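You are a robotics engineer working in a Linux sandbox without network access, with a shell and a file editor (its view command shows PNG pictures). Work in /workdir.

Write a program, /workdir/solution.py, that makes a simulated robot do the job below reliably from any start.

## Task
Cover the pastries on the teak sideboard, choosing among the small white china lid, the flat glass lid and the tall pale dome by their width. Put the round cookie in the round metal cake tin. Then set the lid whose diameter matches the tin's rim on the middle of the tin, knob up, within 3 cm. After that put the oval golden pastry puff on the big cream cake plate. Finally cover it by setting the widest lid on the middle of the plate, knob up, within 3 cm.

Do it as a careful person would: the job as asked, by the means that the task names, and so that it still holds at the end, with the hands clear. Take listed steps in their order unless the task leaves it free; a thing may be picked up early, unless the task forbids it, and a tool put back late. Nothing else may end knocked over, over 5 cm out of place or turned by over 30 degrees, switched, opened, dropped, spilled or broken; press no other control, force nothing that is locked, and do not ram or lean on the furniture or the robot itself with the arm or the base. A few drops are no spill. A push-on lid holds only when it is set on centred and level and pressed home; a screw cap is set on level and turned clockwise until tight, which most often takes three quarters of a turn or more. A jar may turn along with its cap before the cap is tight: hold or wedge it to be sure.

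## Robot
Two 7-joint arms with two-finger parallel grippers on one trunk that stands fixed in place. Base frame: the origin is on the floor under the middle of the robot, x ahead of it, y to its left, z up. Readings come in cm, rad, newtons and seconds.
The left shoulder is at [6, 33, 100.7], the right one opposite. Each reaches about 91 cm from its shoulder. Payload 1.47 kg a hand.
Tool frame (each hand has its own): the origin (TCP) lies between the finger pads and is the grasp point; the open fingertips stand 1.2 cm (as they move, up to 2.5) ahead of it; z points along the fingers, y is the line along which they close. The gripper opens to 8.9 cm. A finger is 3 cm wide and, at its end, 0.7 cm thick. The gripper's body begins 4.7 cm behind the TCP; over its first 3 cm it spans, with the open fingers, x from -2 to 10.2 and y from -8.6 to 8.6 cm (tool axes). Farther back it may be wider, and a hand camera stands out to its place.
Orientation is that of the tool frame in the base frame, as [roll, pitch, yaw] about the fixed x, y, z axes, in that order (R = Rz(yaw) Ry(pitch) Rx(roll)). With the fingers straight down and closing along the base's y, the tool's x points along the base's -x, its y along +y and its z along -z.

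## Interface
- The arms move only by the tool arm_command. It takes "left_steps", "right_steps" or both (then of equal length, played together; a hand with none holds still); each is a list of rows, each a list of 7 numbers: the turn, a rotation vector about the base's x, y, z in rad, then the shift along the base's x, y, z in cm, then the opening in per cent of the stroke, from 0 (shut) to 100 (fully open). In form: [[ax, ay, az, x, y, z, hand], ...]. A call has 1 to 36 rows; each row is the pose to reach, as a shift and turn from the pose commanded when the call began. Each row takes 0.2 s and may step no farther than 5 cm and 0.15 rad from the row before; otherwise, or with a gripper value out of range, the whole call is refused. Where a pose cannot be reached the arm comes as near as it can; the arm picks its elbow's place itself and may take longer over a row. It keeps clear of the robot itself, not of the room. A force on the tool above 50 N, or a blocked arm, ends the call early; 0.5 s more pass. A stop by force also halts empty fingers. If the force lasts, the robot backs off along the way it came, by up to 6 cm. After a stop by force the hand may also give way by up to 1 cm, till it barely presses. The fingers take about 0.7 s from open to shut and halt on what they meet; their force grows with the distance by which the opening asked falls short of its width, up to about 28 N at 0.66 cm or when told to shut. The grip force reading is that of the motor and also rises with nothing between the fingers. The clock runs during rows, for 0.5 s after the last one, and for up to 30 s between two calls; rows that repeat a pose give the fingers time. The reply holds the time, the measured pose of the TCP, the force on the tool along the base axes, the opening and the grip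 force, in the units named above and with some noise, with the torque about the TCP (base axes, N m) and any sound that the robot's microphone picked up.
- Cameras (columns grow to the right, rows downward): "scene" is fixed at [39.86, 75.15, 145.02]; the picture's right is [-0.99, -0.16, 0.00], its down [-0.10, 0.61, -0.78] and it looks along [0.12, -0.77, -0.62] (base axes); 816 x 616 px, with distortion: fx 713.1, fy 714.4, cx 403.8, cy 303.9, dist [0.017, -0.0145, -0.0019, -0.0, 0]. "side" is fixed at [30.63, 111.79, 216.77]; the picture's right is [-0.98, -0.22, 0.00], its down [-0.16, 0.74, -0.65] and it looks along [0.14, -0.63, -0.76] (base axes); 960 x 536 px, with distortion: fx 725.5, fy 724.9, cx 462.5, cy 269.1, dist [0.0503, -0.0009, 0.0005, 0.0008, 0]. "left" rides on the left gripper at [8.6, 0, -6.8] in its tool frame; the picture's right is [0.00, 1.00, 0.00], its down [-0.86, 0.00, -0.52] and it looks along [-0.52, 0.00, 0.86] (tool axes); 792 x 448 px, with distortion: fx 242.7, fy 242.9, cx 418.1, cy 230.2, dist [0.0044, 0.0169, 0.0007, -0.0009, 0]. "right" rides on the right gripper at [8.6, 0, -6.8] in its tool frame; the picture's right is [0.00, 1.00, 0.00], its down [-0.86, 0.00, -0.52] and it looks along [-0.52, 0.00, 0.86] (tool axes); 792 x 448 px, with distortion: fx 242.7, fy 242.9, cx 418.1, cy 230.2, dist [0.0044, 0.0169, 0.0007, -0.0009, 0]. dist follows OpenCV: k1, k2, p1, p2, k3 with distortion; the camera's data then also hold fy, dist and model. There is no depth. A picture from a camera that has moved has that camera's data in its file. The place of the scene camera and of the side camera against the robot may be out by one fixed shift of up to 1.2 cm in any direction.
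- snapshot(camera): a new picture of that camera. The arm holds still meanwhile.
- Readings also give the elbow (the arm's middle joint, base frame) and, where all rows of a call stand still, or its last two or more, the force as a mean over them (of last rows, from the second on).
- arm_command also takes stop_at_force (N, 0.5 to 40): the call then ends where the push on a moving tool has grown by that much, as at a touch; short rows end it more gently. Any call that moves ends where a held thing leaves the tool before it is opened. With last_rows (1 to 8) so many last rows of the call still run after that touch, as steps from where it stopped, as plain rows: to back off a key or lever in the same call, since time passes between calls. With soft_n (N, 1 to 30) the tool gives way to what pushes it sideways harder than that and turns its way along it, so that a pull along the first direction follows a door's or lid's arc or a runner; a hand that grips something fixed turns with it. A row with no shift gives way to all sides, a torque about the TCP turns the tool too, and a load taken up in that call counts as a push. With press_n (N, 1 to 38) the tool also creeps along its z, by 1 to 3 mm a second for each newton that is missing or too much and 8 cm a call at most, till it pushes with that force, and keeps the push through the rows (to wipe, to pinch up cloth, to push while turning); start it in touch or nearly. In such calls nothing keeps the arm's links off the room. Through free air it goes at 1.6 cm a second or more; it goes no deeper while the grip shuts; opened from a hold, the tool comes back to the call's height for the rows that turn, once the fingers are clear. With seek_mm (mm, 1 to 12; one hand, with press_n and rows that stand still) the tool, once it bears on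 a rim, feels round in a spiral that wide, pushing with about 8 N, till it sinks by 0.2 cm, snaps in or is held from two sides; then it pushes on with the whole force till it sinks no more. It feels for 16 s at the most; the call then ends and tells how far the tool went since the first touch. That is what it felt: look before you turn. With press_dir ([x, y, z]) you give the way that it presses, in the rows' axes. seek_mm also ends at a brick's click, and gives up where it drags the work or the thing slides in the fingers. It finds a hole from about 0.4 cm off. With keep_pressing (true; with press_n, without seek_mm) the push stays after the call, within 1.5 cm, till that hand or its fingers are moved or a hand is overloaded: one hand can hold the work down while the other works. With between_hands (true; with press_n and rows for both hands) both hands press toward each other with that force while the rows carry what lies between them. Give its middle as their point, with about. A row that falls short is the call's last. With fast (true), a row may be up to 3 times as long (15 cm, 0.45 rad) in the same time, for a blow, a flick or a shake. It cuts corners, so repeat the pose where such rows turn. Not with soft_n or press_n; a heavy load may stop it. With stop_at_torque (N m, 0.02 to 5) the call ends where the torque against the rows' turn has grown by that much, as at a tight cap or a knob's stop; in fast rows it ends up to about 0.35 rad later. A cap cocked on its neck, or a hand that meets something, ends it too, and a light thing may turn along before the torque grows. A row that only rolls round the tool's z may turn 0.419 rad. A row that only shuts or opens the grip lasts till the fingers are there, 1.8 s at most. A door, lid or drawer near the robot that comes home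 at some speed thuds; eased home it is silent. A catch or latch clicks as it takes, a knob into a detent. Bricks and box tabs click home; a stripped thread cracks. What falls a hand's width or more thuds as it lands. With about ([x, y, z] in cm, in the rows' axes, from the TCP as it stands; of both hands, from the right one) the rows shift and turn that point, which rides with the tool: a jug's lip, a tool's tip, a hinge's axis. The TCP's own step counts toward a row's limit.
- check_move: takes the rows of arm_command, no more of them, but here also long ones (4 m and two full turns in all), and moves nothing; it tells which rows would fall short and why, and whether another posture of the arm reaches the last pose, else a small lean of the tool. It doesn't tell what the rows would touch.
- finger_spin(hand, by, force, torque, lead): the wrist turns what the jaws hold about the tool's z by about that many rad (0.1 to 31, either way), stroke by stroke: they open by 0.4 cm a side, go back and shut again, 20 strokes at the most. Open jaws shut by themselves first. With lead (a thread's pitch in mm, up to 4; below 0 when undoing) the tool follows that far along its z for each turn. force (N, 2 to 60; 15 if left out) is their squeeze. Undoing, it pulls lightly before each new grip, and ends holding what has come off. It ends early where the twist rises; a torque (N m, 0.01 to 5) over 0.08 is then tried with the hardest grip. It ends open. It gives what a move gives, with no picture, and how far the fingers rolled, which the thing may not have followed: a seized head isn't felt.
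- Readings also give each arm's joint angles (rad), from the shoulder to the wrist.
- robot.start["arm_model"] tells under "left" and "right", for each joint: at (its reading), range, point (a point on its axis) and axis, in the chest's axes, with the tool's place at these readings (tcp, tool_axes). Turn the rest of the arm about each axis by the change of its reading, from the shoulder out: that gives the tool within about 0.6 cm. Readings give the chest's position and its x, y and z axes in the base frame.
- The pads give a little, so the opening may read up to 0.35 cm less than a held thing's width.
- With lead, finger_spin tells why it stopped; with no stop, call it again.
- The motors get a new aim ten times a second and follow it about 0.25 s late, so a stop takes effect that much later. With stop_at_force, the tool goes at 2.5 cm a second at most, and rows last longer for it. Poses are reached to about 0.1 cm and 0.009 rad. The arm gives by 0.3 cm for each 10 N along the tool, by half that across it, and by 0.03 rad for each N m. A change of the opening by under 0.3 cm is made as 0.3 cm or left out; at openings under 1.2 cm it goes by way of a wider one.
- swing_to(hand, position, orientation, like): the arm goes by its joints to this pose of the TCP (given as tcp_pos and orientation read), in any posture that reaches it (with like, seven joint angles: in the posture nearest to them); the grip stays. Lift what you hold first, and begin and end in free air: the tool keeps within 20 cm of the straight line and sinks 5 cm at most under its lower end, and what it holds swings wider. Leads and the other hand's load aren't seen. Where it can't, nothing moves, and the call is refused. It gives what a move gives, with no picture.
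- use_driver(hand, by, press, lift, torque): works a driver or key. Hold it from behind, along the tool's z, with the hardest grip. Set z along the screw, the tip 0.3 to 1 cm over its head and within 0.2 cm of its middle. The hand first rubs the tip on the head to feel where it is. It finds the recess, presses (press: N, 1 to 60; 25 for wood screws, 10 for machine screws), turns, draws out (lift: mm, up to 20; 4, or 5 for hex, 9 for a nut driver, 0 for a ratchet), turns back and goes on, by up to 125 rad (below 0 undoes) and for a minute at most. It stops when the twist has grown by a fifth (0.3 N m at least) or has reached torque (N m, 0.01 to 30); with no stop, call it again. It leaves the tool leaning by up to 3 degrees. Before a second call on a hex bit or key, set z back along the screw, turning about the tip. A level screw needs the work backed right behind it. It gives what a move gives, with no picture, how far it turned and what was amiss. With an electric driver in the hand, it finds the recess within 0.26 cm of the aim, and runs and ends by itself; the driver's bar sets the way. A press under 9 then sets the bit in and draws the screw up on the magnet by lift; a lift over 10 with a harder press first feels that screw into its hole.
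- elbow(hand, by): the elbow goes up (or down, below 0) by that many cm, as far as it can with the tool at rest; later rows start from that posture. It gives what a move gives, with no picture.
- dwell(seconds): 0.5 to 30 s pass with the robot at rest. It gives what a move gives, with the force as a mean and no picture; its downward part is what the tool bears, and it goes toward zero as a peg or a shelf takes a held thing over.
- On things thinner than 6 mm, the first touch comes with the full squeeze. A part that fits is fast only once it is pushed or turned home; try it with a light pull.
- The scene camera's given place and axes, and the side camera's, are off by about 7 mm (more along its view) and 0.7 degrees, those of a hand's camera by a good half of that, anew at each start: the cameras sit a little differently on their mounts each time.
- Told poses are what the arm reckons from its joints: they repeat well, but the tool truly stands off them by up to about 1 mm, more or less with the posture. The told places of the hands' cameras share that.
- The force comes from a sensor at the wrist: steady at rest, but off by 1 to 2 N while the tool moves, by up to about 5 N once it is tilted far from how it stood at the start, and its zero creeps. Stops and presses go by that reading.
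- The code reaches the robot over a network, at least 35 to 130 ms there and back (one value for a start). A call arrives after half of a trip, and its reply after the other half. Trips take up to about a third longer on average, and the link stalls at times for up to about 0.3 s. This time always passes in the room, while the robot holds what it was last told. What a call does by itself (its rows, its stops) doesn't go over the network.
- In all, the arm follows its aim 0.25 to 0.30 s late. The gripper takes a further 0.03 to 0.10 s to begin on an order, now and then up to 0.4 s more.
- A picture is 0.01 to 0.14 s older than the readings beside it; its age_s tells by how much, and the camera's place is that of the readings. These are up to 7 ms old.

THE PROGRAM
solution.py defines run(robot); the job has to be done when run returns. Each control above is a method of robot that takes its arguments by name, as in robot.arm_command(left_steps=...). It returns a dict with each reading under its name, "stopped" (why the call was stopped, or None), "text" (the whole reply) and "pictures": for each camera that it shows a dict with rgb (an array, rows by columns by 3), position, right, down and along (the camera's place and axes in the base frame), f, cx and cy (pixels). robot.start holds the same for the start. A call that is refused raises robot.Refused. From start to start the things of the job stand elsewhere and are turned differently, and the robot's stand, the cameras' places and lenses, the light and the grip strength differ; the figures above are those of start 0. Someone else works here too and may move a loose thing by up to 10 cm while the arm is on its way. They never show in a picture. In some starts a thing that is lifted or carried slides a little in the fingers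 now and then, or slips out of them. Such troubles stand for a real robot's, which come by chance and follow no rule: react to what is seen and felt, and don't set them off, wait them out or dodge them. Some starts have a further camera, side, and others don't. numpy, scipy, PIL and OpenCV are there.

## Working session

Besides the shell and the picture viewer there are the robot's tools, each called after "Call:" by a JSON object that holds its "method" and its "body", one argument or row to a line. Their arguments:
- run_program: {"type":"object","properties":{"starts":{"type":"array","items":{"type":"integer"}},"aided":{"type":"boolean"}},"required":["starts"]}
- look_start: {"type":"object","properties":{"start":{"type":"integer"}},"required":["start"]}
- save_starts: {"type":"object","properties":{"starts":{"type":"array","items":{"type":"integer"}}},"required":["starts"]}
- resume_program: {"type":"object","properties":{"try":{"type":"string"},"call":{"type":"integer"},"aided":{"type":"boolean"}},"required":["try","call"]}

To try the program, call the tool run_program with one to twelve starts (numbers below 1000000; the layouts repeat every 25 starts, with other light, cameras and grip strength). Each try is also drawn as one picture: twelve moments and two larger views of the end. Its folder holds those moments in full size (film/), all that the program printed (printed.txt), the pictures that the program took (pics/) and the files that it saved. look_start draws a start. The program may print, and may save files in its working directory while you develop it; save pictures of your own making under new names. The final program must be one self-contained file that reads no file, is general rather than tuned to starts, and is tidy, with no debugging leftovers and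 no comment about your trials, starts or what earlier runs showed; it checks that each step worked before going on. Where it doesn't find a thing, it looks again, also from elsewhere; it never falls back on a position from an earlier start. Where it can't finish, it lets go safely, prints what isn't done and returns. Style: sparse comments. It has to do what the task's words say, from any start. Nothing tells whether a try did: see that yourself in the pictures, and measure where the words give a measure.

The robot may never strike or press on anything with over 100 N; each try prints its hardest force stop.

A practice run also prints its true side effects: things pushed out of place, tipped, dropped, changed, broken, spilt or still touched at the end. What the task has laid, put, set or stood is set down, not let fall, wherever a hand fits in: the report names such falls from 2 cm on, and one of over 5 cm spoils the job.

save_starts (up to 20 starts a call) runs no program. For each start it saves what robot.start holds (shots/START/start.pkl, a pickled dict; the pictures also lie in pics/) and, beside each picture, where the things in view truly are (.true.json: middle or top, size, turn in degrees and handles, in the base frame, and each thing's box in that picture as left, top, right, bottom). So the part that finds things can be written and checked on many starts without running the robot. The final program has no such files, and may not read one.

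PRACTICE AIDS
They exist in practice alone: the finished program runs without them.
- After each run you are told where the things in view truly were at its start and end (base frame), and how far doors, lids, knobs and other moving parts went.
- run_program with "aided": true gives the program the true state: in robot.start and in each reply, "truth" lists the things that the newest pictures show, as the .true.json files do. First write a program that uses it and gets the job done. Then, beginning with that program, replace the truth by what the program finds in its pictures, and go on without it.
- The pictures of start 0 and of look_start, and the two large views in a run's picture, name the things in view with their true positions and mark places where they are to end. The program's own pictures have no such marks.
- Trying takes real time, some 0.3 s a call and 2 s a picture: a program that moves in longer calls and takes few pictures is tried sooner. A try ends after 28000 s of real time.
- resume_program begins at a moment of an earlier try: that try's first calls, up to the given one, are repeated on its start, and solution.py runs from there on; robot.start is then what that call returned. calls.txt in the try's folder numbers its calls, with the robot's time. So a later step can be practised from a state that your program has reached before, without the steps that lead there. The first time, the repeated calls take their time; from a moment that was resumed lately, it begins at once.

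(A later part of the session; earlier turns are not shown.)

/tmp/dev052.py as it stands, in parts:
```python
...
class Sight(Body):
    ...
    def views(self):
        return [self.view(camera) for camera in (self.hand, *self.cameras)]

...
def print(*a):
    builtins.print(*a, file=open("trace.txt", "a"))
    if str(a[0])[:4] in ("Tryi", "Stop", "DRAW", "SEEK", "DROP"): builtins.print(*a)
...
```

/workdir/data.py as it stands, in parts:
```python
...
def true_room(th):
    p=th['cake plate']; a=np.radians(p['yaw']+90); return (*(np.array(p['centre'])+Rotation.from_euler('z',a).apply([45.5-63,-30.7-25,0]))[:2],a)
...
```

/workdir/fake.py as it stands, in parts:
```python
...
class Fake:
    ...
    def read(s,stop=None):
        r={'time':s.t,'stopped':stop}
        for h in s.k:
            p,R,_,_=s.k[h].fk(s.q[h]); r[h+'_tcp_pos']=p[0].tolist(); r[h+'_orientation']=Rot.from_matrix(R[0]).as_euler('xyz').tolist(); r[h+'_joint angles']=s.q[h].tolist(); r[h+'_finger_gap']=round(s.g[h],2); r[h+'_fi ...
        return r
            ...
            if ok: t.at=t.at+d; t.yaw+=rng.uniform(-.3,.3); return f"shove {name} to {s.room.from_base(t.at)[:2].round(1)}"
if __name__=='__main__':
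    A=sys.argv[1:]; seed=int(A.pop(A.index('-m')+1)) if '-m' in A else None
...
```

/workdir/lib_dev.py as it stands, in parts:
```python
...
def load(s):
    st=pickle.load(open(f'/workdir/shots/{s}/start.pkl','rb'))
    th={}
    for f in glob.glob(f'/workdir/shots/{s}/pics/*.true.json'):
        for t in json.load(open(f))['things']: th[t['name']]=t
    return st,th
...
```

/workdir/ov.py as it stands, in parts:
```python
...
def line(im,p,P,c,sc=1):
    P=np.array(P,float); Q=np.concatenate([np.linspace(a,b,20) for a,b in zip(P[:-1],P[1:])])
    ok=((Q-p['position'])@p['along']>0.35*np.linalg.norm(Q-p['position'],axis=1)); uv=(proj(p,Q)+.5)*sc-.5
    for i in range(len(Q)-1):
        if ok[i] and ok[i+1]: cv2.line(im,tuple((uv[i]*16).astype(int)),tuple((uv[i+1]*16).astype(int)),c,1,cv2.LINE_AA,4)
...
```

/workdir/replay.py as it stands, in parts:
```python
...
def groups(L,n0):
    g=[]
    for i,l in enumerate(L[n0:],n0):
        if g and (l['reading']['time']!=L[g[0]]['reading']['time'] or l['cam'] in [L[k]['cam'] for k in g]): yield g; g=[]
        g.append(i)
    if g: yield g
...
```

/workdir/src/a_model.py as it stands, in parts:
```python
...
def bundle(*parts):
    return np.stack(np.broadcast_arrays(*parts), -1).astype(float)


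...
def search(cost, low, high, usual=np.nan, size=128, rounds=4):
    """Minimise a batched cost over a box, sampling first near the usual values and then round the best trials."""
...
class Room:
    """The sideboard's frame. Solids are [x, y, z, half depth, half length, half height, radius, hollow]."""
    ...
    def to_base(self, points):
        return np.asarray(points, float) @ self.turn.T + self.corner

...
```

```bash
cd /workdir && grep -vE 'FIT|SEED' runs/089_start6120/trace.txt | cut -c1-150; ls shots | head -40; ls shots/0 shots/0/pics; python - <<'E'
import pickle
L=pickle.load(open('/workdir/runs/086_start6120/views.pkl','rb'))
T=L[-1]['truth']
for k,v in T.items(): print(k, v)
E
```

```text
DRAW try 0 -1.5 6.5 0 15 cost 2044.388290951764
DRAW try 0.25 -1.1 6.0 0 20 cost 115.00068383452674
#5 66.0 l n12 [71.81  1.19 94.76] [ -0.  14. -63.] F[-0.6, 0.2, -0.2] gap 0.0 20.1N  
#6 71.3 l n25 [72.51 -0.06 86.8 ] [  0.  14. -63.] F[-1.0, 0.2, 0.8] gap 0.0 20.2N in row 24 (left hand): the force on the tool changed by as much as 
#7 73.0 l n5 [72.7  -0.11 86.8 ] [  0.  15. -63.] F[-8.4, 3.6, 19.4] gap 0.0 20.2N  
#8 74.6 l n5 [72.6  -0.1  86.81] [  2.  16. -63.] F[4.9, -0.1, 17.5] gap 0.0 19.5N  
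#9 76.3 l n5 [72.   -0.03 86.68] [  2.  16. -63.] F[5.0, -0.4, 18.2] gap 0.0 19.9N  
#10 78.0 l n5 [71.38 -0.01 86.51] [  2.  16. -63.] F[5.5, 1.0, 19.0] gap 0.0 20.6N  
#11 79.2 l n3 [69.9   0.88 92.28] [ -0.  14. -63.] F[-0.3, 0.2, 0.2] gap 0.0 20.2N  
DRAW now [78.4, 0.5, 85.2]
DRAW try 0.85 -0.3 3.8 0 20 cost 65.31431312742032
#13 81.9 l n9 [69.58  2.11 93.13] [  0.  49. -17.] F[-0.1, 0.7, 0.8] gap 0.0 20.8N  
#14 86.8 l n24 [73.31  0.81 87.17] [  0.  49. -17.] F[-0.7, 0.3, 0.5] gap 0.0 20.9N in row 22 (left hand): the force on the tool changed by as much as
#15 88.5 l n5 [73.32  0.81 87.12] [ -0.  50. -17.] F[-8.7, 4.8, 19.8] gap 0.0 20.2N  
#16 90.2 l n5 [73.26  0.83 87.1 ] [ -0.  51. -17.] F[4.2, 1.2, 16.8] gap 0.0 20.3N  
#17 91.8 l n5 [72.62  0.85 86.97] [ -0.  51. -17.] F[5.2, 0.8, 18.2] gap 0.0 20.5N  
#18 93.5 l n5 [71.98  0.89 86.8 ] [ -0.  51. -17.] F[5.3, 0.8, 19.1] gap 0.0 20.0N  
#19 94.9 l n3 [68.2   1.75 91.29] [  0.  49. -17.] F[-0.5, 0.3, 0.2] gap 0.0 20.3N  
DRAW now [78.6, 0.5, 85.2]
DRAW try 0 -1.5 7.5 3 15 cost 1704.4195069122206
0
1
10
11
110
12
13
135
14
15
16
160
17
18
185
19
2
20
2010
21
210
22
23
235
24
25
260
285
3
310
335
35
360
385
4
410
435
44
460
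485
shots/0:
pics
start.pkl

shots/0/pics:
000_left.json
000_left.png
000_left.true.json
000_right.json
000_right.png
000_right.true.json
000_scene.json
000_scene.png
000_scene.true.json
000_side.json
000_side.png
000_side.true.json
cashew cookie {'name': 'cashew cookie', 'centre': [54.1, -4.6, 83.7], 'size': [4.8, 4.8, 0.9], 'yaw': -118.0, 'tilt': 0, 'foot_top_z': [83.3, 84.2]}
round cake tin {'name': 'round cake tin', 'centre': [54.0, -5.0, 86.0], 'size': [17.1, 18.0, 6.0], 'yaw': -90.0, 'tilt': 0, 'foot_top_z': [83.0, 89.0]}
glass pot lid {'name': 'glass pot lid', 'centre': [54.0, -4.6, 91.2], 'size': [17.8, 17.8, 4.4], 'yaw': -91.0, 'tilt': 0, 'foot_top_z': [89.0, 93.4]}
curry puff {'name': 'curry puff', 'centre': [58.1, 20.3, 85.1], 'size': [6.8, 3.8, 2.5], 'yaw': -97.0, 'tilt': 0, 'foot_top_z': [83.8, 86.3]}
cake plate {'name': 'cake plate', 'centre': [58.0, 20.0, 83.9], 'size': [25.9, 25.9, 1.8], 'yaw': -90.0, 'tilt': 0, 'foot_top_z': [83.0, 84.8]}
cake dome {'name': 'cake dome', 'centre': [58.1, 20.0, 90.5], 'size': [19.8, 20.8, 13.1], 'yaw': -90.0, 'tilt': 0, 'foot_top_z': [84.0, 97.1]}
china mug lid {'name': 'china mug lid', 'centre': [47.0, 37.0, 84.5], 'size': [8.1, 8.1, 3.0], 'yaw': -90.0, 'tilt': 0, 'foot_top_z': [83.0, 86.0]}
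drinking glass {'name': 'drinking glass', 'centre': [66.0, 45.0, 88.8], 'size': [6.5, 6.5, 11.5], 'yaw': -90.0, 'tilt': 180, 'foot_top_z': [83.0, 94.5]}
big black oven door {'name': 'big black oven door', 'centre': [43.0, -62.3, 103.1], 'handles': [[39.2, -62.3, 117.5]], 'moves': 'turns', 'axis': [0.0, -1.0, 0.0], 'pivot': [43.2, -66.0, 85.4], 'now': 0.0, 'shut_open': [0.0, 88.0]}
pink towel {'name': 'pink towel', 'centre': [51.4, -66.0, 117.3], 'corners': [[72.2, -98.2, 113.3], [72.3, -34.1, 117.5], [41.4, -29.6, 112.5], [42.4, -102.5, 114.6]], 'top_z': 120.1, 'own_corners': [[40.9, -33.8, 103.7], [42.1, -100.9, 104.9], [72.2, -98.2, 113.3], [72.1, -34.3, 113.0]], 'lies_open': 0.69}
back blind slat {'name': 'back blind slat', 'centre': [82.0, -2.8, 145.5], 'moves': 'turns', 'axis': [0.0, 0.0, 1.0], 'pivot': [82.0, -2.8, 0.0], 'now': 0.0, 'shut_open': [-2.0, 70.0]}
teak sideboard eighth door {'name': 'teak sideboard eighth door', 'centre': [42.0, -17.1, 45.7], 'handles': [[38.7, -39.6, 73.0]], 'moves': 'turns', 'axis': [0.0, 0.0, -1.0], 'pivot': [40.9, 8.8, 0.0], 'now': 0.0, 'shut_open': [0.0, 100.0]}
```

```bash
cd /workdir && diff <(cat bak/src_074/d_job.py) src/d_job.py; python - <<'E'
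import pickle, numpy as np, glob
for r in ('086_start6120','088_start6120'):
    L=pickle.load(open(f'/workdir/runs/{r}/views.pkl','rb'))
    for l in L[:45]:
        if l['cam']=='left': print(r, l['n'], l['start'], np.round(l['pic']['position'],1), np.round(l['pic']['along'],2))
    print(sorted(glob.glob(f'runs/{r}/pics/*left.png'))[:14])
E
```

```text
166,167c166,170
<         """Slide a pastry that the fingers cannot get round to the goal, with shut fingertips on its top."""
<         solids, shift, spot = self.solids(thing), (goal - thing.at) * [1, 1, 0], thing.at + [0, 0, thing.height]
---
>         """Slide a low thing that the fingers cannot get round toward the goal, with shut fingertips on its top."""
>         solids, shift = self.solids(thing), (goal - thing.at) * [1, 1, 0]
>         ahead = shift / np.linalg.norm(shift)
>         half = thing.span(np.arctan2(ahead[1], ahead[0]) + np.pi / 2) / 2
>         leads, push = ((0.6 * thing.radius, 0.88 * thing.radius), 9) if thing.knob else ((0, 0.45 * half), 3)
170,178c173,187
<             touch = backed_off(bundle(*spot, 0, *trials.T), fingertip(0), 1.5 * np.abs(np.sin(trials[:, :1])))
<             touch[:, :2] += (1.5 * np.sign(trials[:, 0]) * np.cos(trials[:, 0]))[:, None] * bundle(np.cos(trials[:, 1]), np.sin(trials[:, 1]))
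<             end = touch + np.r_[shift, 0, 0, 0]
<             return np.stack([backed_off(touch, 3, 4), touch + 2.5 * UP, touch, end, backed_off(end, 3, 5)], 1)
< 
<         plans = {hand: search(lambda trials: self.strain(hand, poses(trials), 0, np.r_[solids, self.parked(other(hand))], True),
<                               [0, -3], [1.1, 3], size=48) for hand in HANDS}
<         hand = min(HANDS, key=lambda hand: plans[hand][1] + 15 * (hand != self.hand))
<         if plans[hand][1] > HOPELESS:
---
>             tilt, heading, lead, share = trials.T
>             spot = thing.at + np.outer(lead, ahead) + [0, 0, thing.height]
>             touch = backed_off(bundle(*spot.T, 0, tilt, heading), fingertip(0), 0)
>             touch[:, :3] += 1.5 * np.sign(tilt)[:, None] * tool_axes(touch)[..., 0]
>             end = touch + np.outer(share, np.r_[shift, 0, 0, 0])
>             return np.stack([backed_off(touch, 6, 2), backed_off(touch, 1.5, 1.5), touch + 1.3 * UP, touch, end, backed_off(end, 4, 4)], 1)
> 
>         def cost(hand, trials):
>             return (self.strain(hand, poses(trials), 0, np.r_[solids, self.parked(other(hand))], True)
>                     + 40 * (1 - trials[:, 3]) + 6 * (trials[:, 2] - leads[0]) + 15 * (hand != self.hand))
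> 
>         plans = {hand: search(lambda trials: cost(hand, trials), [-0.9, -3.6, leads[0], 0.3], [1.25, 3.6, leads[1], 1], rounds=6)
>                  for hand in HANDS}
>         hand = min(HANDS, key=lambda hand: plans[hand][1])
>         if plans[hand][1] > 1.5 * HOPELESS:
180c189
<         hover, above, touch, end, clear = poses(plans[hand][0][None])[0]
---
>         hover, *descent, touch, end, _ = poses(plans[hand][0][None])[0]
184,187c193,196
<         if self.move(hand, [above, touch - UP], stride=0.4, stop_at_force=3) and self.pose(hand)[2] < touch[2] + 2:
<             self.move(hand, self.pose(hand) + end - touch, stride=0.6, press_n=3, press_dir=[0, 0, -1])
<             thing.at = goal
<         self.move(hand, [self.pose(hand) + 2 * UP, backed_off(self.pose(hand), 3, 5)])
---
>         if self.move(hand, [*descent, touch - UP], stride=0.4, stop_at_force=3) and self.pose(hand)[2] < touch[2] + 1.5:
>             self.move(hand, self.pose(hand) + end - touch, stride=0.6, press_n=push, press_dir=[0, 0, -1])
>             thing.at = thing.at + (end - touch)[:3]
>         self.move(hand, [backed_off(self.pose(hand), 1, 1.5), backed_off(self.pose(hand), 4, 4)])
293a303,304
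>         if grip.thing.flat() and abs(grip.tilt) > 0.15:     # held by the pads' corners, it is not kept waiting high up
>             way.append(np.minimum(way[-1], down + 2.4 * UP))
351c362
<             if direct or thing.knob:
---
>             if direct or thing.height > 3:
086_start6120 0 True [ 29.   11.  117.5] [ 0.52  0.   -0.86]
086_start6120 4 False [ 59.   -1.4 121.1] [-0.25  0.02 -0.97]
086_start6120 6 False [ 54.  -25.5 102.5] [-0.16  0.45 -0.88]
086_start6120 10 False [ 54.6 -26.2  95.3] [-0.16  0.45 -0.88]
086_start6120 14 False [ 54.7 -26.2  92.4] [-0.16  0.45 -0.88]
086_start6120 22 False [ 56.7 -12.5 100.2] [-0.15  0.45 -0.88]
086_start6120 30 False [ 56.6 -12.2 103.1] [-0.14  0.45 -0.88]
086_start6120 34 False [ 70.3  -4.  107.5] [ 0.24 -0.01 -0.97]
086_start6120 38 False [ 73.3  -3.7 101.6] [ 0.24 -0.01 -0.97]
086_start6120 40 False [74.7 -4.  99.2] [ 0.24 -0.01 -0.97]
086_start6120 47 False [ 54.6  -4.6 107.8] [ 0.25 -0.01 -0.97]
086_start6120 55 False [ 51.   -4.5 113.7] [ 0.25 -0.01 -0.97]
086_start6120 59 False [ 56.3 -16.  100.6] [-0.41 -0.56 -0.72]
086_start6120 63 False [ 53.4 -20.1  93.8] [-0.41 -0.56 -0.72]
086_start6120 65 False [ 53.6 -19.1 101.6] [-0.41 -0.56 -0.72]
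086_start6120 69 False [ 52.4 -12.4 103.1] [-0.29 -0.36 -0.88]
086_start6120 73 False [ 51.5 -13.3  96.1] [-0.3  -0.37 -0.88]
086_start6120 75 False [ 51.6 -13.4  93.1] [-0.29 -0.37 -0.88]
['runs/086_start6120/pics/000_left.png', 'runs/086_start6120/pics/006_left.png', 'runs/086_start6120/pics/008_left.png', 'runs/086_start6120/pics/012_left.png', 'runs/086_start6120/pics/017_left.png', 'runs/086_start6120/pics/027_left.png', 'runs/086_start6120/pics/036_left.png', 'runs/086_start6120/pics/041_left.png', 'runs/086_start6120/pics/045_left.png', 'runs/086_start6120/pics/048_left.png', 'runs/086_start6120/pics/056_left.png', 'runs/086_start6120/pics/065_left.png', 'runs/086_start6120/pics/069_left.png', 'runs/086_start6120/pics/074_left.png']
088_start6120 9 False [ 65.4   2.7 102.8] [ 0.14 -0.27 -0.95]
088_start6120 16 False [ 65.2   3.4 102.8] [ 0.14 -0.3  -0.95]
088_start6120 23 False [ 65.2   3.4 102.6] [ 0.14 -0.3  -0.94]
088_start6120 30 False [ 65.1   3.5 102.7] [ 0.14 -0.29 -0.95]
088_start6120 37 False [ 65.1   3.4 102.7] [ 0.15 -0.29 -0.94]
088_start6120 44 False [ 65.2   3.2 102.7] [ 0.14 -0.3  -0.94]
088_start6120 51 False [ 65.2   3.6 102.5] [ 0.14 -0.3  -0.94]
088_start6120 58 False [ 65.1   3.5 102.6] [ 0.15 -0.28 -0.95]
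088_start6120 65 False [ 65.2   3.8 102.6] [ 0.15 -0.28 -0.95]
088_start6120 72 False [ 65.2   3.5 102.6] [ 0.14 -0.3  -0.94]
088_start6120 79 False [ 65.3   3.6 102.6] [ 0.14 -0.28 -0.95]
['runs/088_start6120/pics/051_left.png', 'runs/088_start6120/pics/054_left.png', 'runs/088_start6120/pics/062_left.png', 'runs/088_start6120/pics/071_left.png', 'runs/088_start6120/pics/080_left.png', 'runs/088_start6120/pics/089_left.png', 'runs/088_start6120/pics/098_left.png', 'runs/088_start6120/pics/107_left.png', 'runs/088_start6120/pics/115_left.png', 'runs/088_start6120/pics/123_left.png', 'runs/088_start6120/pics/131_left.png', 'runs/088_start6120/pics/139_left.png', 'runs/088_start6120/pics/147_left.png']
```

```bash
cd /workdir && cat > slat1.py <<'E'
import sys, json, pickle, numpy as np, cv2
exec(open('src/a_model.py').read()); exec(open('src/b_view.py').read())
def ortho(run, png, n, Z, room=None):
    L=pickle.load(open(f'runs/{run}/views.pkl','rb')); l=[l for l in L if l['n']==n and l['cam']=='left' and not l['start']][0]
    R=Room(*L[-1]['room']); p=l['pic']; rgb=cv2.imread(f'runs/{run}/pics/{png}_left.png')
    r=l['reading']; ro=Rotation.from_euler('xyz', r['left_orientation']).as_matrix()
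    eye=np.array(p['position'])+ro@L[-1]['errors']['left']
    S=20; u=np.arange(50,30,-1/S); v=np.arange(62,2,-1/S); V,U=np.meshgrid(v,u)
    P=R.to_base(bundle(U,V,Z)).reshape(-1,3)-eye
    C=P@np.array([p['right'],p['down'],p['along']]).T
    K=np.array([[p['f'],0,p['cx']],[0,p['fy'],p['cy']],[0,0,1]])
    px=cv2.projectPoints(C[:,None],np.zeros(3),np.zeros(3),K,np.array(p['dist'],float))[0].reshape(*U.shape,2).astype(np.float32)
    im=cv2.remap(rgb,px,None,cv2.INTER_CUBIC); im=np.clip((im/255.)**0.7*255,0,255).astype(np.uint8)
    for uu in (35,37,40,45):
        y=int((50-uu)*S); cv2.line(im,(0,y),(1200,y),(0,255,255) if uu==37 else (0,120,120),1); cv2.putText(im,str(uu),(2,y-2),0,.4,(0,255,255),1)
    for k in range(-3,4):
        vv=31.7+7.7*k; cv2.circle(im,(int((62-vv)*S),int((50-41.7)*S)),3,(0,0,255),-1); cv2.putText(im,f'{vv:.1f}',(int((62-vv)*S)+4,int((50-41.7)*S)),0,.4,(0,0,255),1)
    return im
if __name__=='__main__':
    Z=float(sys.argv[1])
    cv2.imwrite('m.png',np.vstack([ortho('086_start6120',p,n,Z) for p,n in (('006',4),('041',34),('048',40))]))
E
python slat1.py 87.3
```

```text
(no output)
```

View /workdir/m.png

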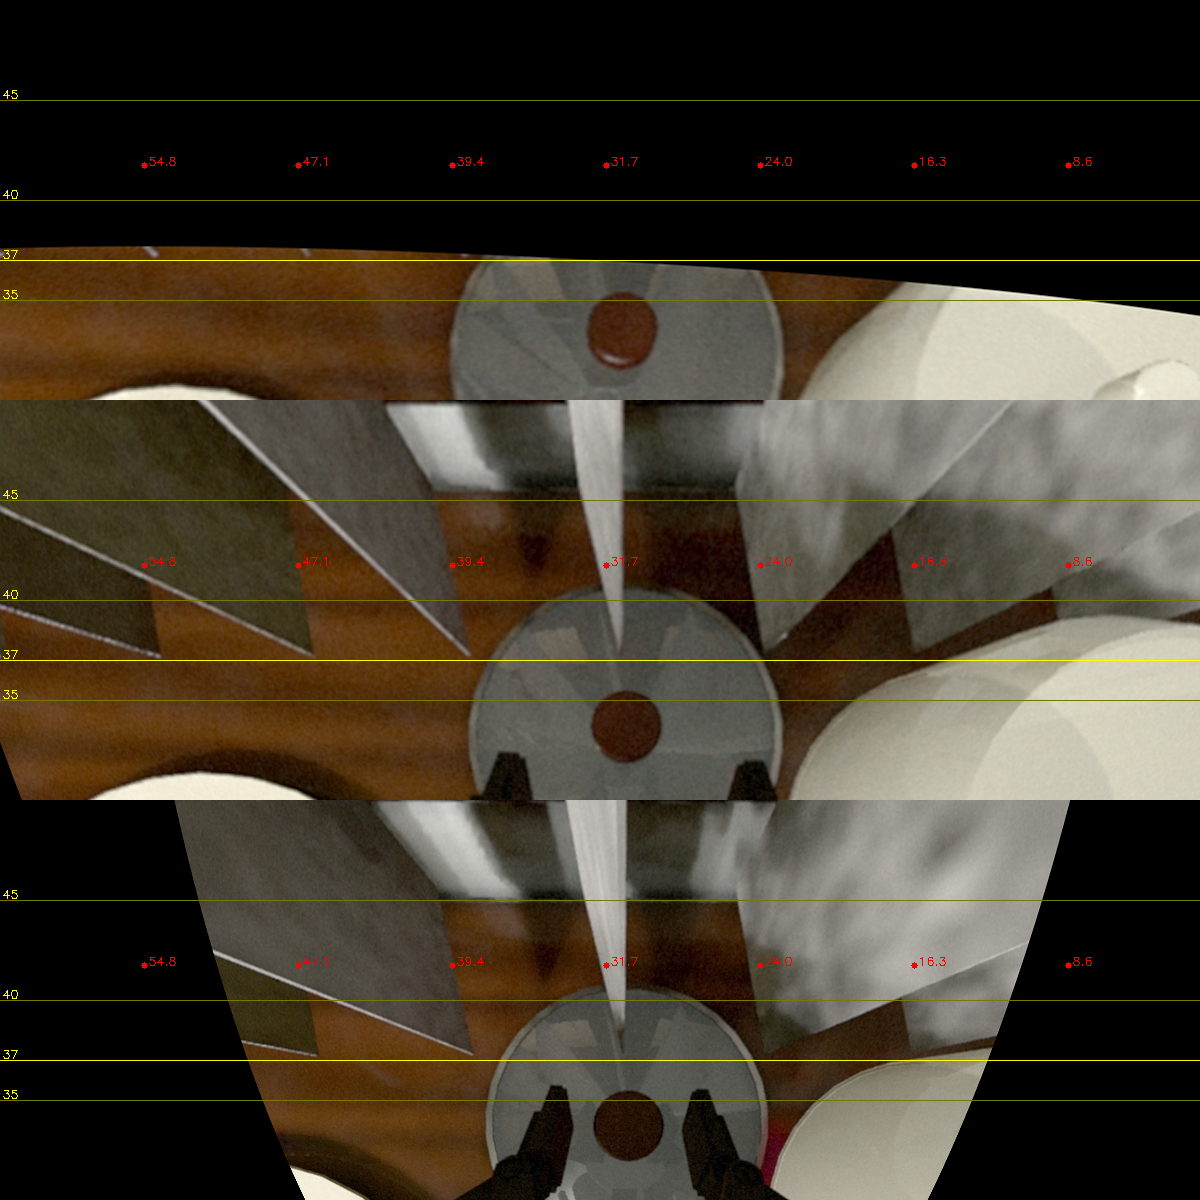

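```bash
cd /workdir && cat fake.py | head -120; sed -n 1,40p upmap2.py
```

```text
"""Kinematic stand-in for the simulator: fake.py [-m SEED] [-q] starts..."""
import sys,time,copy,os,io,contextlib,re,numpy as np
from lib_dev import load
from data import module,true_room,TRUE,base
from scipy.spatial.transform import Rotation as Rot
K={}; exec(open('/workdir/parts/kin0.py').read(),K)
class Fake:
    class Refused(Exception): pass
    def __init__(s,n,M):
        s.M=M; st,th=load(n); s.start=dict(st); s.room=M['Room'](*true_room(th)); s.true={}
        S=dict(zip(TRUE,[None,None,(59,0),(63,25),(79,1),(72.7,-19),(52,42)]))
        for t in M['known_things']():
            if S[t.name]: t.at=s.room.to_base([S[t.name][0]-45.5,S[t.name][1]+30.7,83])
            else: t.at=np.r_[th[TRUE[t.name]]['centre'][:2],83]; t.yaw=np.radians(th[TRUE[t.name]]['yaw'])
            s.true[t.name]=t
        s.k={h:K['Kin'](st,h) for h in('left','right')}; s.q={h:np.array(st[h+'_joint angles']) for h in s.k}; s.g={h:8.88 for h in s.k}; s.held={h:None for h in s.k}; s.t=0
        s.arms={h:M['Arm'](st,h) for h in s.k}; s.worst={}; s.job=None
    def low(s,k,v,*tag):
        if v<s.worst.get(k,(99,))[0]: s.worst[k]=(round(float(v),1),*tag)
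    def read(s,stop=None):
        r={'time':s.t,'stopped':stop}
        for h in s.k:
            p,R,_,_=s.k[h].fk(s.q[h]); r[h+'_tcp_pos']=p[0].tolist(); r[h+'_orientation']=Rot.from_matrix(R[0]).as_euler('xyz').tolist(); r[h+'_joint angles']=s.q[h].tolist(); r[h+'_finger_gap']=round(s.g[h],2); r[h+'_finger_force']=8*bool(s.held[h])
        return r
    def arm_command(s,left_steps=None,right_steps=None,stop_at_force=None,press_n=None,press_dir=None):
        h='left' if left_steps else 'right'; rows=np.array(left_steps or right_steps); k=s.k[h]; p0,R0=[a[0] for a in k.fk(s.q[h])[:2]]; M=s.M; stop=None
        assert len(rows)<=36; prev=np.zeros(7); j=s.job
        for row in rows:
            assert np.linalg.norm(row[3:6]-prev[3:6])<=5 and (Rot.from_rotvec(row[:3])*Rot.from_rotvec(prev[:3]).inv()).magnitude()<=.15,(row,prev)
            if press_n: s.drag.at=s.drag.at+(row-prev)[3:6]*[1,1,0]
            s.t+=max(.2,np.linalg.norm(row[3:6]-prev[3:6])/2.5 if stop_at_force else 0); prev=row
            s.q[h]=k.ik(p0+row[3:6],Rot.from_rotvec(row[:3]).as_matrix()@R0,s.q[h],6)[0][0]; p,R=[a[0] for a in k.fk(s.q[h])[:2]]
            g=row[6]/100*8.88; tip=p+R[:,2]*M['fingertip'](s.g[h]); hd=np.arctan2(R[1,0],R[0,0])
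            if s.held[h] and g>s.g[h]+.01: s.held[h]=None
            if not s.held[h]:
                if g<s.g[h]-.2:
                    for t in s.true.values():
                        if t.pinch and np.linalg.norm(t.at+[0,0,t.pinch[2]]-p)<3 and g<t.span(hd): s.held[h]=(t,R.T@(t.at+[0,0,t.pinch[2]]-p),t.yaw-hd); g=t.span(hd); s.R0=R; s.at0=t.at
                s.g[h]=g
            else:
                t,o,y=s.held[h]; t.at=p+R@o-[0,0,t.pinch[2]]; t.yaw=hd+y; s.low('brink',s.room.from_base(t.at)[0],t.name)
                if t.knob and not stop_at_force:
                    a=np.arange(48)*np.pi/24; turn=R@s.R0.T; rim=p+R@o+(np.c_[t.radius*np.cos(a),t.radius*np.sin(a),0*a]-[0,0,t.pinch[2]])@turn.T
                    for u in s.true.values():
                        for x,y,z,_,_,hh,rr,_ in (u.solids() if u is not t else []):
                            d=np.hypot(rim[:,0]-x,rim[:,1]-y)-rr
                            if np.linalg.norm(t.at-s.at0)>2.5:
                                s.low('over',np.where(d<0,rim[:,2]-z-hh,9).min(),t.name,u.name); s.low('side',np.where(rim[:,2]<z+hh,d,9).min(),t.name,u.name)
                    if t.height<3:
                        pts=np.r_[rim+turn@[0,0,.6],p+R@o+(np.c_[5.3*np.cos(a),5.3*np.sin(a),0*a+1.2]-[0,0,t.pinch[2]])@turn.T]; s.low('roof',np.where(s.room.from_base(pts)[:,0]>37.0,87.5-pts[:,2],9).min())
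                if stop_at_force and t.at[2]<{'cookie':83.3,'glass lid':89}.get(t.name,84.1): stop='touch'
            if stop_at_force and tip[2]-1.5*abs(R[2,0])<83: stop='touch'
            if stop_at_force and s.g[h]<.1:
                for t in s.true.values():
                    if np.linalg.norm((t.at-tip)[:2])<t.radius+1 and tip[2]-1.5*abs(R[2,0])<t.at[2]+t.height: stop='touch'; s.drag=t
            mid,rad=s.arms[h].spheres(s.arms[h].forward(s.q[h][None]),s.g[h]); cl=[(M['outside'](*gp)-rad).min() for gp in s.room.gaps(mid,s.room.furniture)]
            s.low('furn',min(cl),int(np.argmin(cl)),'b%d'%np.argmin((M['outside'](*list(s.room.gaps(mid,s.room.furniture))[int(np.argmin(cl))])-rad)),getattr(s,'target','-'),'t%.0f'%s.t,'held'*bool(s.held[h]))
            for t in s.true.values():
                if t is not s.true.get(getattr(s,'target',None)): s.low('thing',min((M['outside'](*gp)-rad).min() for gp in s.room.gaps(mid,np.array(t.solids()))),t.name)
            o=M['other'](h); m2,r2=s.arms[o].spheres(s.arms[o].forward(s.q[o][None]),s.g[o]); D=np.linalg.norm(mid[0][:,None]-m2[0],axis=2)-rad[:,None]-r2; s.low('arm',D.min(),h,'b%d/%d'%np.unravel_index(D.argmin(),D.shape),'t%.0f'%s.t,getattr(s,'target','-'))
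            if stop: break
        s.t+=.6; return s.read(stop)
    def shove(s,name,rng):
        t=s.true[name]
        for _ in range(200):
            a=rng.uniform(0,7); d=rng.uniform(5,10)*np.array([np.cos(a),np.sin(a),0]); ok=True
            for f in np.linspace(.2,1,5):
                q=t.at+f*d; u,v,_=s.room.from_base(q)
                ok&=1.5+t.radius*.7<u<(52 if t.knob and t.height<3 else 46 if t.height<3 else 38.5)-t.radius and v>t.radius and all(np.linalg.norm((q-o.at)[:2])>t.radius+o.radius+.3 for o in s.true.values() if o is not t)
            if ok: t.at=t.at+d; t.yaw+=rng.uniform(-.3,.3); return f"shove {name} to {s.room.from_base(t.at)[:2].round(1)}"
if __name__=='__main__':
    A=sys.argv[1:]; seed=int(A.pop(A.index('-m')+1)) if '-m' in A else None
    for n in [int(a) for a in A if a[0]!='-']:
        M=module('a_model','b_view','c_motion','c_sight','d_job'); M['time']=time; exec(open('/workdir/src/aided_tail.py').read(),M); r=Fake(n,M); J=M['Job']; rng=np.random.default_rng([n,seed or 0]); shoved=set()
        J.view=lambda *a:None; J.fit=lambda self,t,*a:(r.true[t.name].state(),1,1 if t.at is not None and np.linalg.norm(t.at-r.true[t.name].at)<.5 else 0)
        J.find_room=lambda self,v:setattr(self,'room',r.room); J.align_with_things=lambda *a:None
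        ap=J.approach
        def approach(self,g):
            if seed is not None and g.thing.name not in shoved: shoved.add(g.thing.name); print('PLAN',r.shove(g.thing.name,rng))
            return ap(self,g)
        J.approach=approach; br=J.try_once
        def once(self,t,*a): r.target=t.name; return br(self,t,*a)
        J.try_once=once; do=J.draw_out
        def draw(self,t,g): print('PLAN DRAW'); return do(self,t,g)
        cl=J.clearing
        def clearing(self,t): g=cl(self,t); print(f'PLAN CLEAR {t.name} {np.linalg.norm(g-t.at):.0f}'); return g
        J.clearing=clearing
        J.draw_out=draw
        j=J(r); r.job=j; t0=time.process_time(); o=io.StringIO()
        try:
            with contextlib.redirect_stdout(o): j.do()
        except M["Stuck"] as e: o.write(f'STUCK {e}\n')
        L=[re.sub(r' cpu .*|aside \[.*?\] |PLAN ','',l) for l in o.getvalue().splitlines()]
        print(f'== {n} t={r.t:.0f} cpu={time.process_time()-t0:.0f}',*(f"{k}{v}" for k,v in r.worst.items()))
        if '-q' in A:
            print('     ',*(l.replace('CHOSE ','')+' |' for l in L if l[:4] in('CHOS','DRAW','STUC','Tryi','CLEA')))
        else: print('\n'.join(L))
import sys,time,numpy as np
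from fake import *
np.set_printoptions(precision=1,suppress=True,linewidth=200)
n=int(sys.argv[1]); M=module('a_model','b_view','c_motion','c_sight','d_job'); r=Fake(n,M); J=M['Job']
J.view=lambda *a:None; J.fit=lambda self,t,*a:(r.true[t.name].state(),1,1); J.find_room=lambda self,v:setattr(self,'room',r.room); J.align_with_things=lambda *a:None
j=J(r); r.job=j; j.survey(); ck,puff,tin=j.things[:3]
print(j.hand,[(t.name,r.room.from_base(t.at)[:2].round(1)) for t in j.things],'shoulders',[r.room.from_base(j.arms[h].points[0]) for h in M['HANDS']])
h=j.hand; T=float(sys.argv[2])
print('v\\u',*[f'{u:18d}' for u in range(8,24,2)])
for v in range(8,26,2):
    row=[]
    for u in range(8,24,2):
        ck.at=j.room.to_base([u,v,83])
        if any(np.linalg.norm((ck.at-o.at)[:2])<o.radius+2.5 for o in j.things[1:]): row.append(' '*17+'.'); continue
        solids=np.r_[j.solids(ck),j.parked(M['other'](h))]; easy=j.bearing(h,ck.at)
        def keys(tr):
            p=M['grip_pose'](ck,ck.at,0,tr[:,1],tr[:,0],4.9,0); return np.stack([p+7*M['UP'],p],1)
        b,c=M['search'](lambda tr:j.strain(h,keys(tr),6.5,solids,True),[easy-3,-T],[easy+3,T],size=96)
        K=np.concatenate([j.pose(h)[None,None],keys(b[None])],1); arm=j.arms[h]; skip=M['between'](K[:,:2],9,.5).shape[1]-1
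        fr,miss=arm.follow(j.joints(h),M['between'](K,9,.5)); mid,rad=arm.spheres([f[:,skip:] for f in fr],np.array([[6.5]]))
        cl=[(M['outside'](*gp)-rad).min() for gp in j.room.gaps(mid,solids)]
        row.append('%4d h%4d s%-2d%4.1f'%(min(9999,c),np.degrees(b[0]),np.argmin(cl),min(cl))+('m' if miss[0,skip:].max()>.1 else ' '))
    print('%3d'%v,*row)
```

```bash
cd /workdir && cat data.py | head -40; python - <<'E'
import glob,re,pickle,numpy as np
from data import true_room
from lib_dev import load
out=[]
for f in sorted(glob.glob('runs/*/trace.txt')):
    r=int(f.split('/')[1][:3])
    if r<50: continue
    n=int(re.search(r'start(\d+)',f).group(1)); m=re.search(r'ROOM \[\s*(\S+)\s+(\S+)\s+\S+\s*\]\s+(\S+)',open(f).read())
    if not m: continue
    x,y,h=map(float,m.groups()); h=np.radians(h); st,th=load(n%25); X,Y,H=true_room(th)
    P=lambda x,y,h:np.array([x+38*np.cos(h)-33*np.sin(h),y+38*np.sin(h)+33*np.cos(h)])
    d=P(x,y,h)-P(X,Y,H); out.append((r,n,d@[np.cos(H),np.sin(H)],d@[-np.sin(H),np.cos(H)],np.degrees(h-H)))
o=np.array(out); print(len(o),o[:,2:].mean(0),o[:,2:].std(0),o[:,2:].min(0),o[:,2:].max(0)); print(o[-12:].round(2))
E
```

```text
import glob,pickle,os,numpy as np,cv2
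from lib_dev import load
from scipy.spatial.transform import Rotation
TRUE={"cookie":"cashew cookie","puff":"curry puff","tin":"round cake tin","plate":"cake plate","glass lid":"glass pot lid","dome":"cake dome","china lid":"china mug lid"}
def module(*parts):
    M={'__name__':'sol'}; exec(compile(''.join(open(f'/workdir/src/{p}.py').read() for p in parts),'sol','exec'),M); return M
def true_room(th):
    p=th['cake plate']; a=np.radians(p['yaw']+90); return (*(np.array(p['centre'])+Rotation.from_euler('z',a).apply([45.5-63,-30.7-25,0]))[:2],a)
def base(t): return np.array([*t['centre'][:2],t['centre'][2]-t['size'][2]/2])
def shots():
    for d in sorted(glob.glob('/workdir/shots/*'),key=lambda d:int(os.path.basename(d)) if os.path.basename(d).isdigit() else -1):
        if os.path.exists(d+'/start.pkl'): n=int(os.path.basename(d)); yield n,*load(n)
def logs(pattern):
    for d in sorted(glob.glob('/workdir/runs/'+pattern)):
        if not os.path.exists(d+'/log.pkl'): continue
        L=pickle.load(open(d+'/log.pkl','rb')); F=sorted(glob.glob(d+'/pics/*.png')); n0=sum(os.path.basename(f).startswith('000') for f in F)
        F=[f"{d}/pics/000_{l['cam']}.png" for l in L[:n0]]+F[n0:]
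        for l,f in zip(L,F): assert l['cam'] in f; l['file']=f
        yield d,L,n0
def picture(l): return dict(l['pic'],rgb=cv2.imread(l['file'])[:,:,::-1].copy())
17 [-0.03  0.38 -0.06] [0.13 0.48 0.25] [-0.43 -0.06 -0.6 ] [0.15 1.4  0.4 ]
[[  56.   4002.     -0.      0.26   -0.1 ]
 [  56.   4007.      0.03    0.08   -0.4 ]
 [  72.   2021.     -0.15    0.11   -0.6 ]
 [  72.   3035.      0.04    1.4     0.4 ]
 [  72.   4002.     -0.05    0.2    -0.1 ]
 [  72.   4004.      0.04   -0.02    0.  ]
 [  72.   4009.     -0.15   -0.06   -0.1 ]
 [  72.   4010.      0.15    0.77    0.1 ]
 [  77.   5035.      0.03   -0.02    0.  ]
 [  82.   5035.      0.06    0.02    0.  ]
 [  84.   6110.     -0.43    1.      0.2 ]
 [  86.   6120.     -0.13    1.13   -0.1 ]]
```

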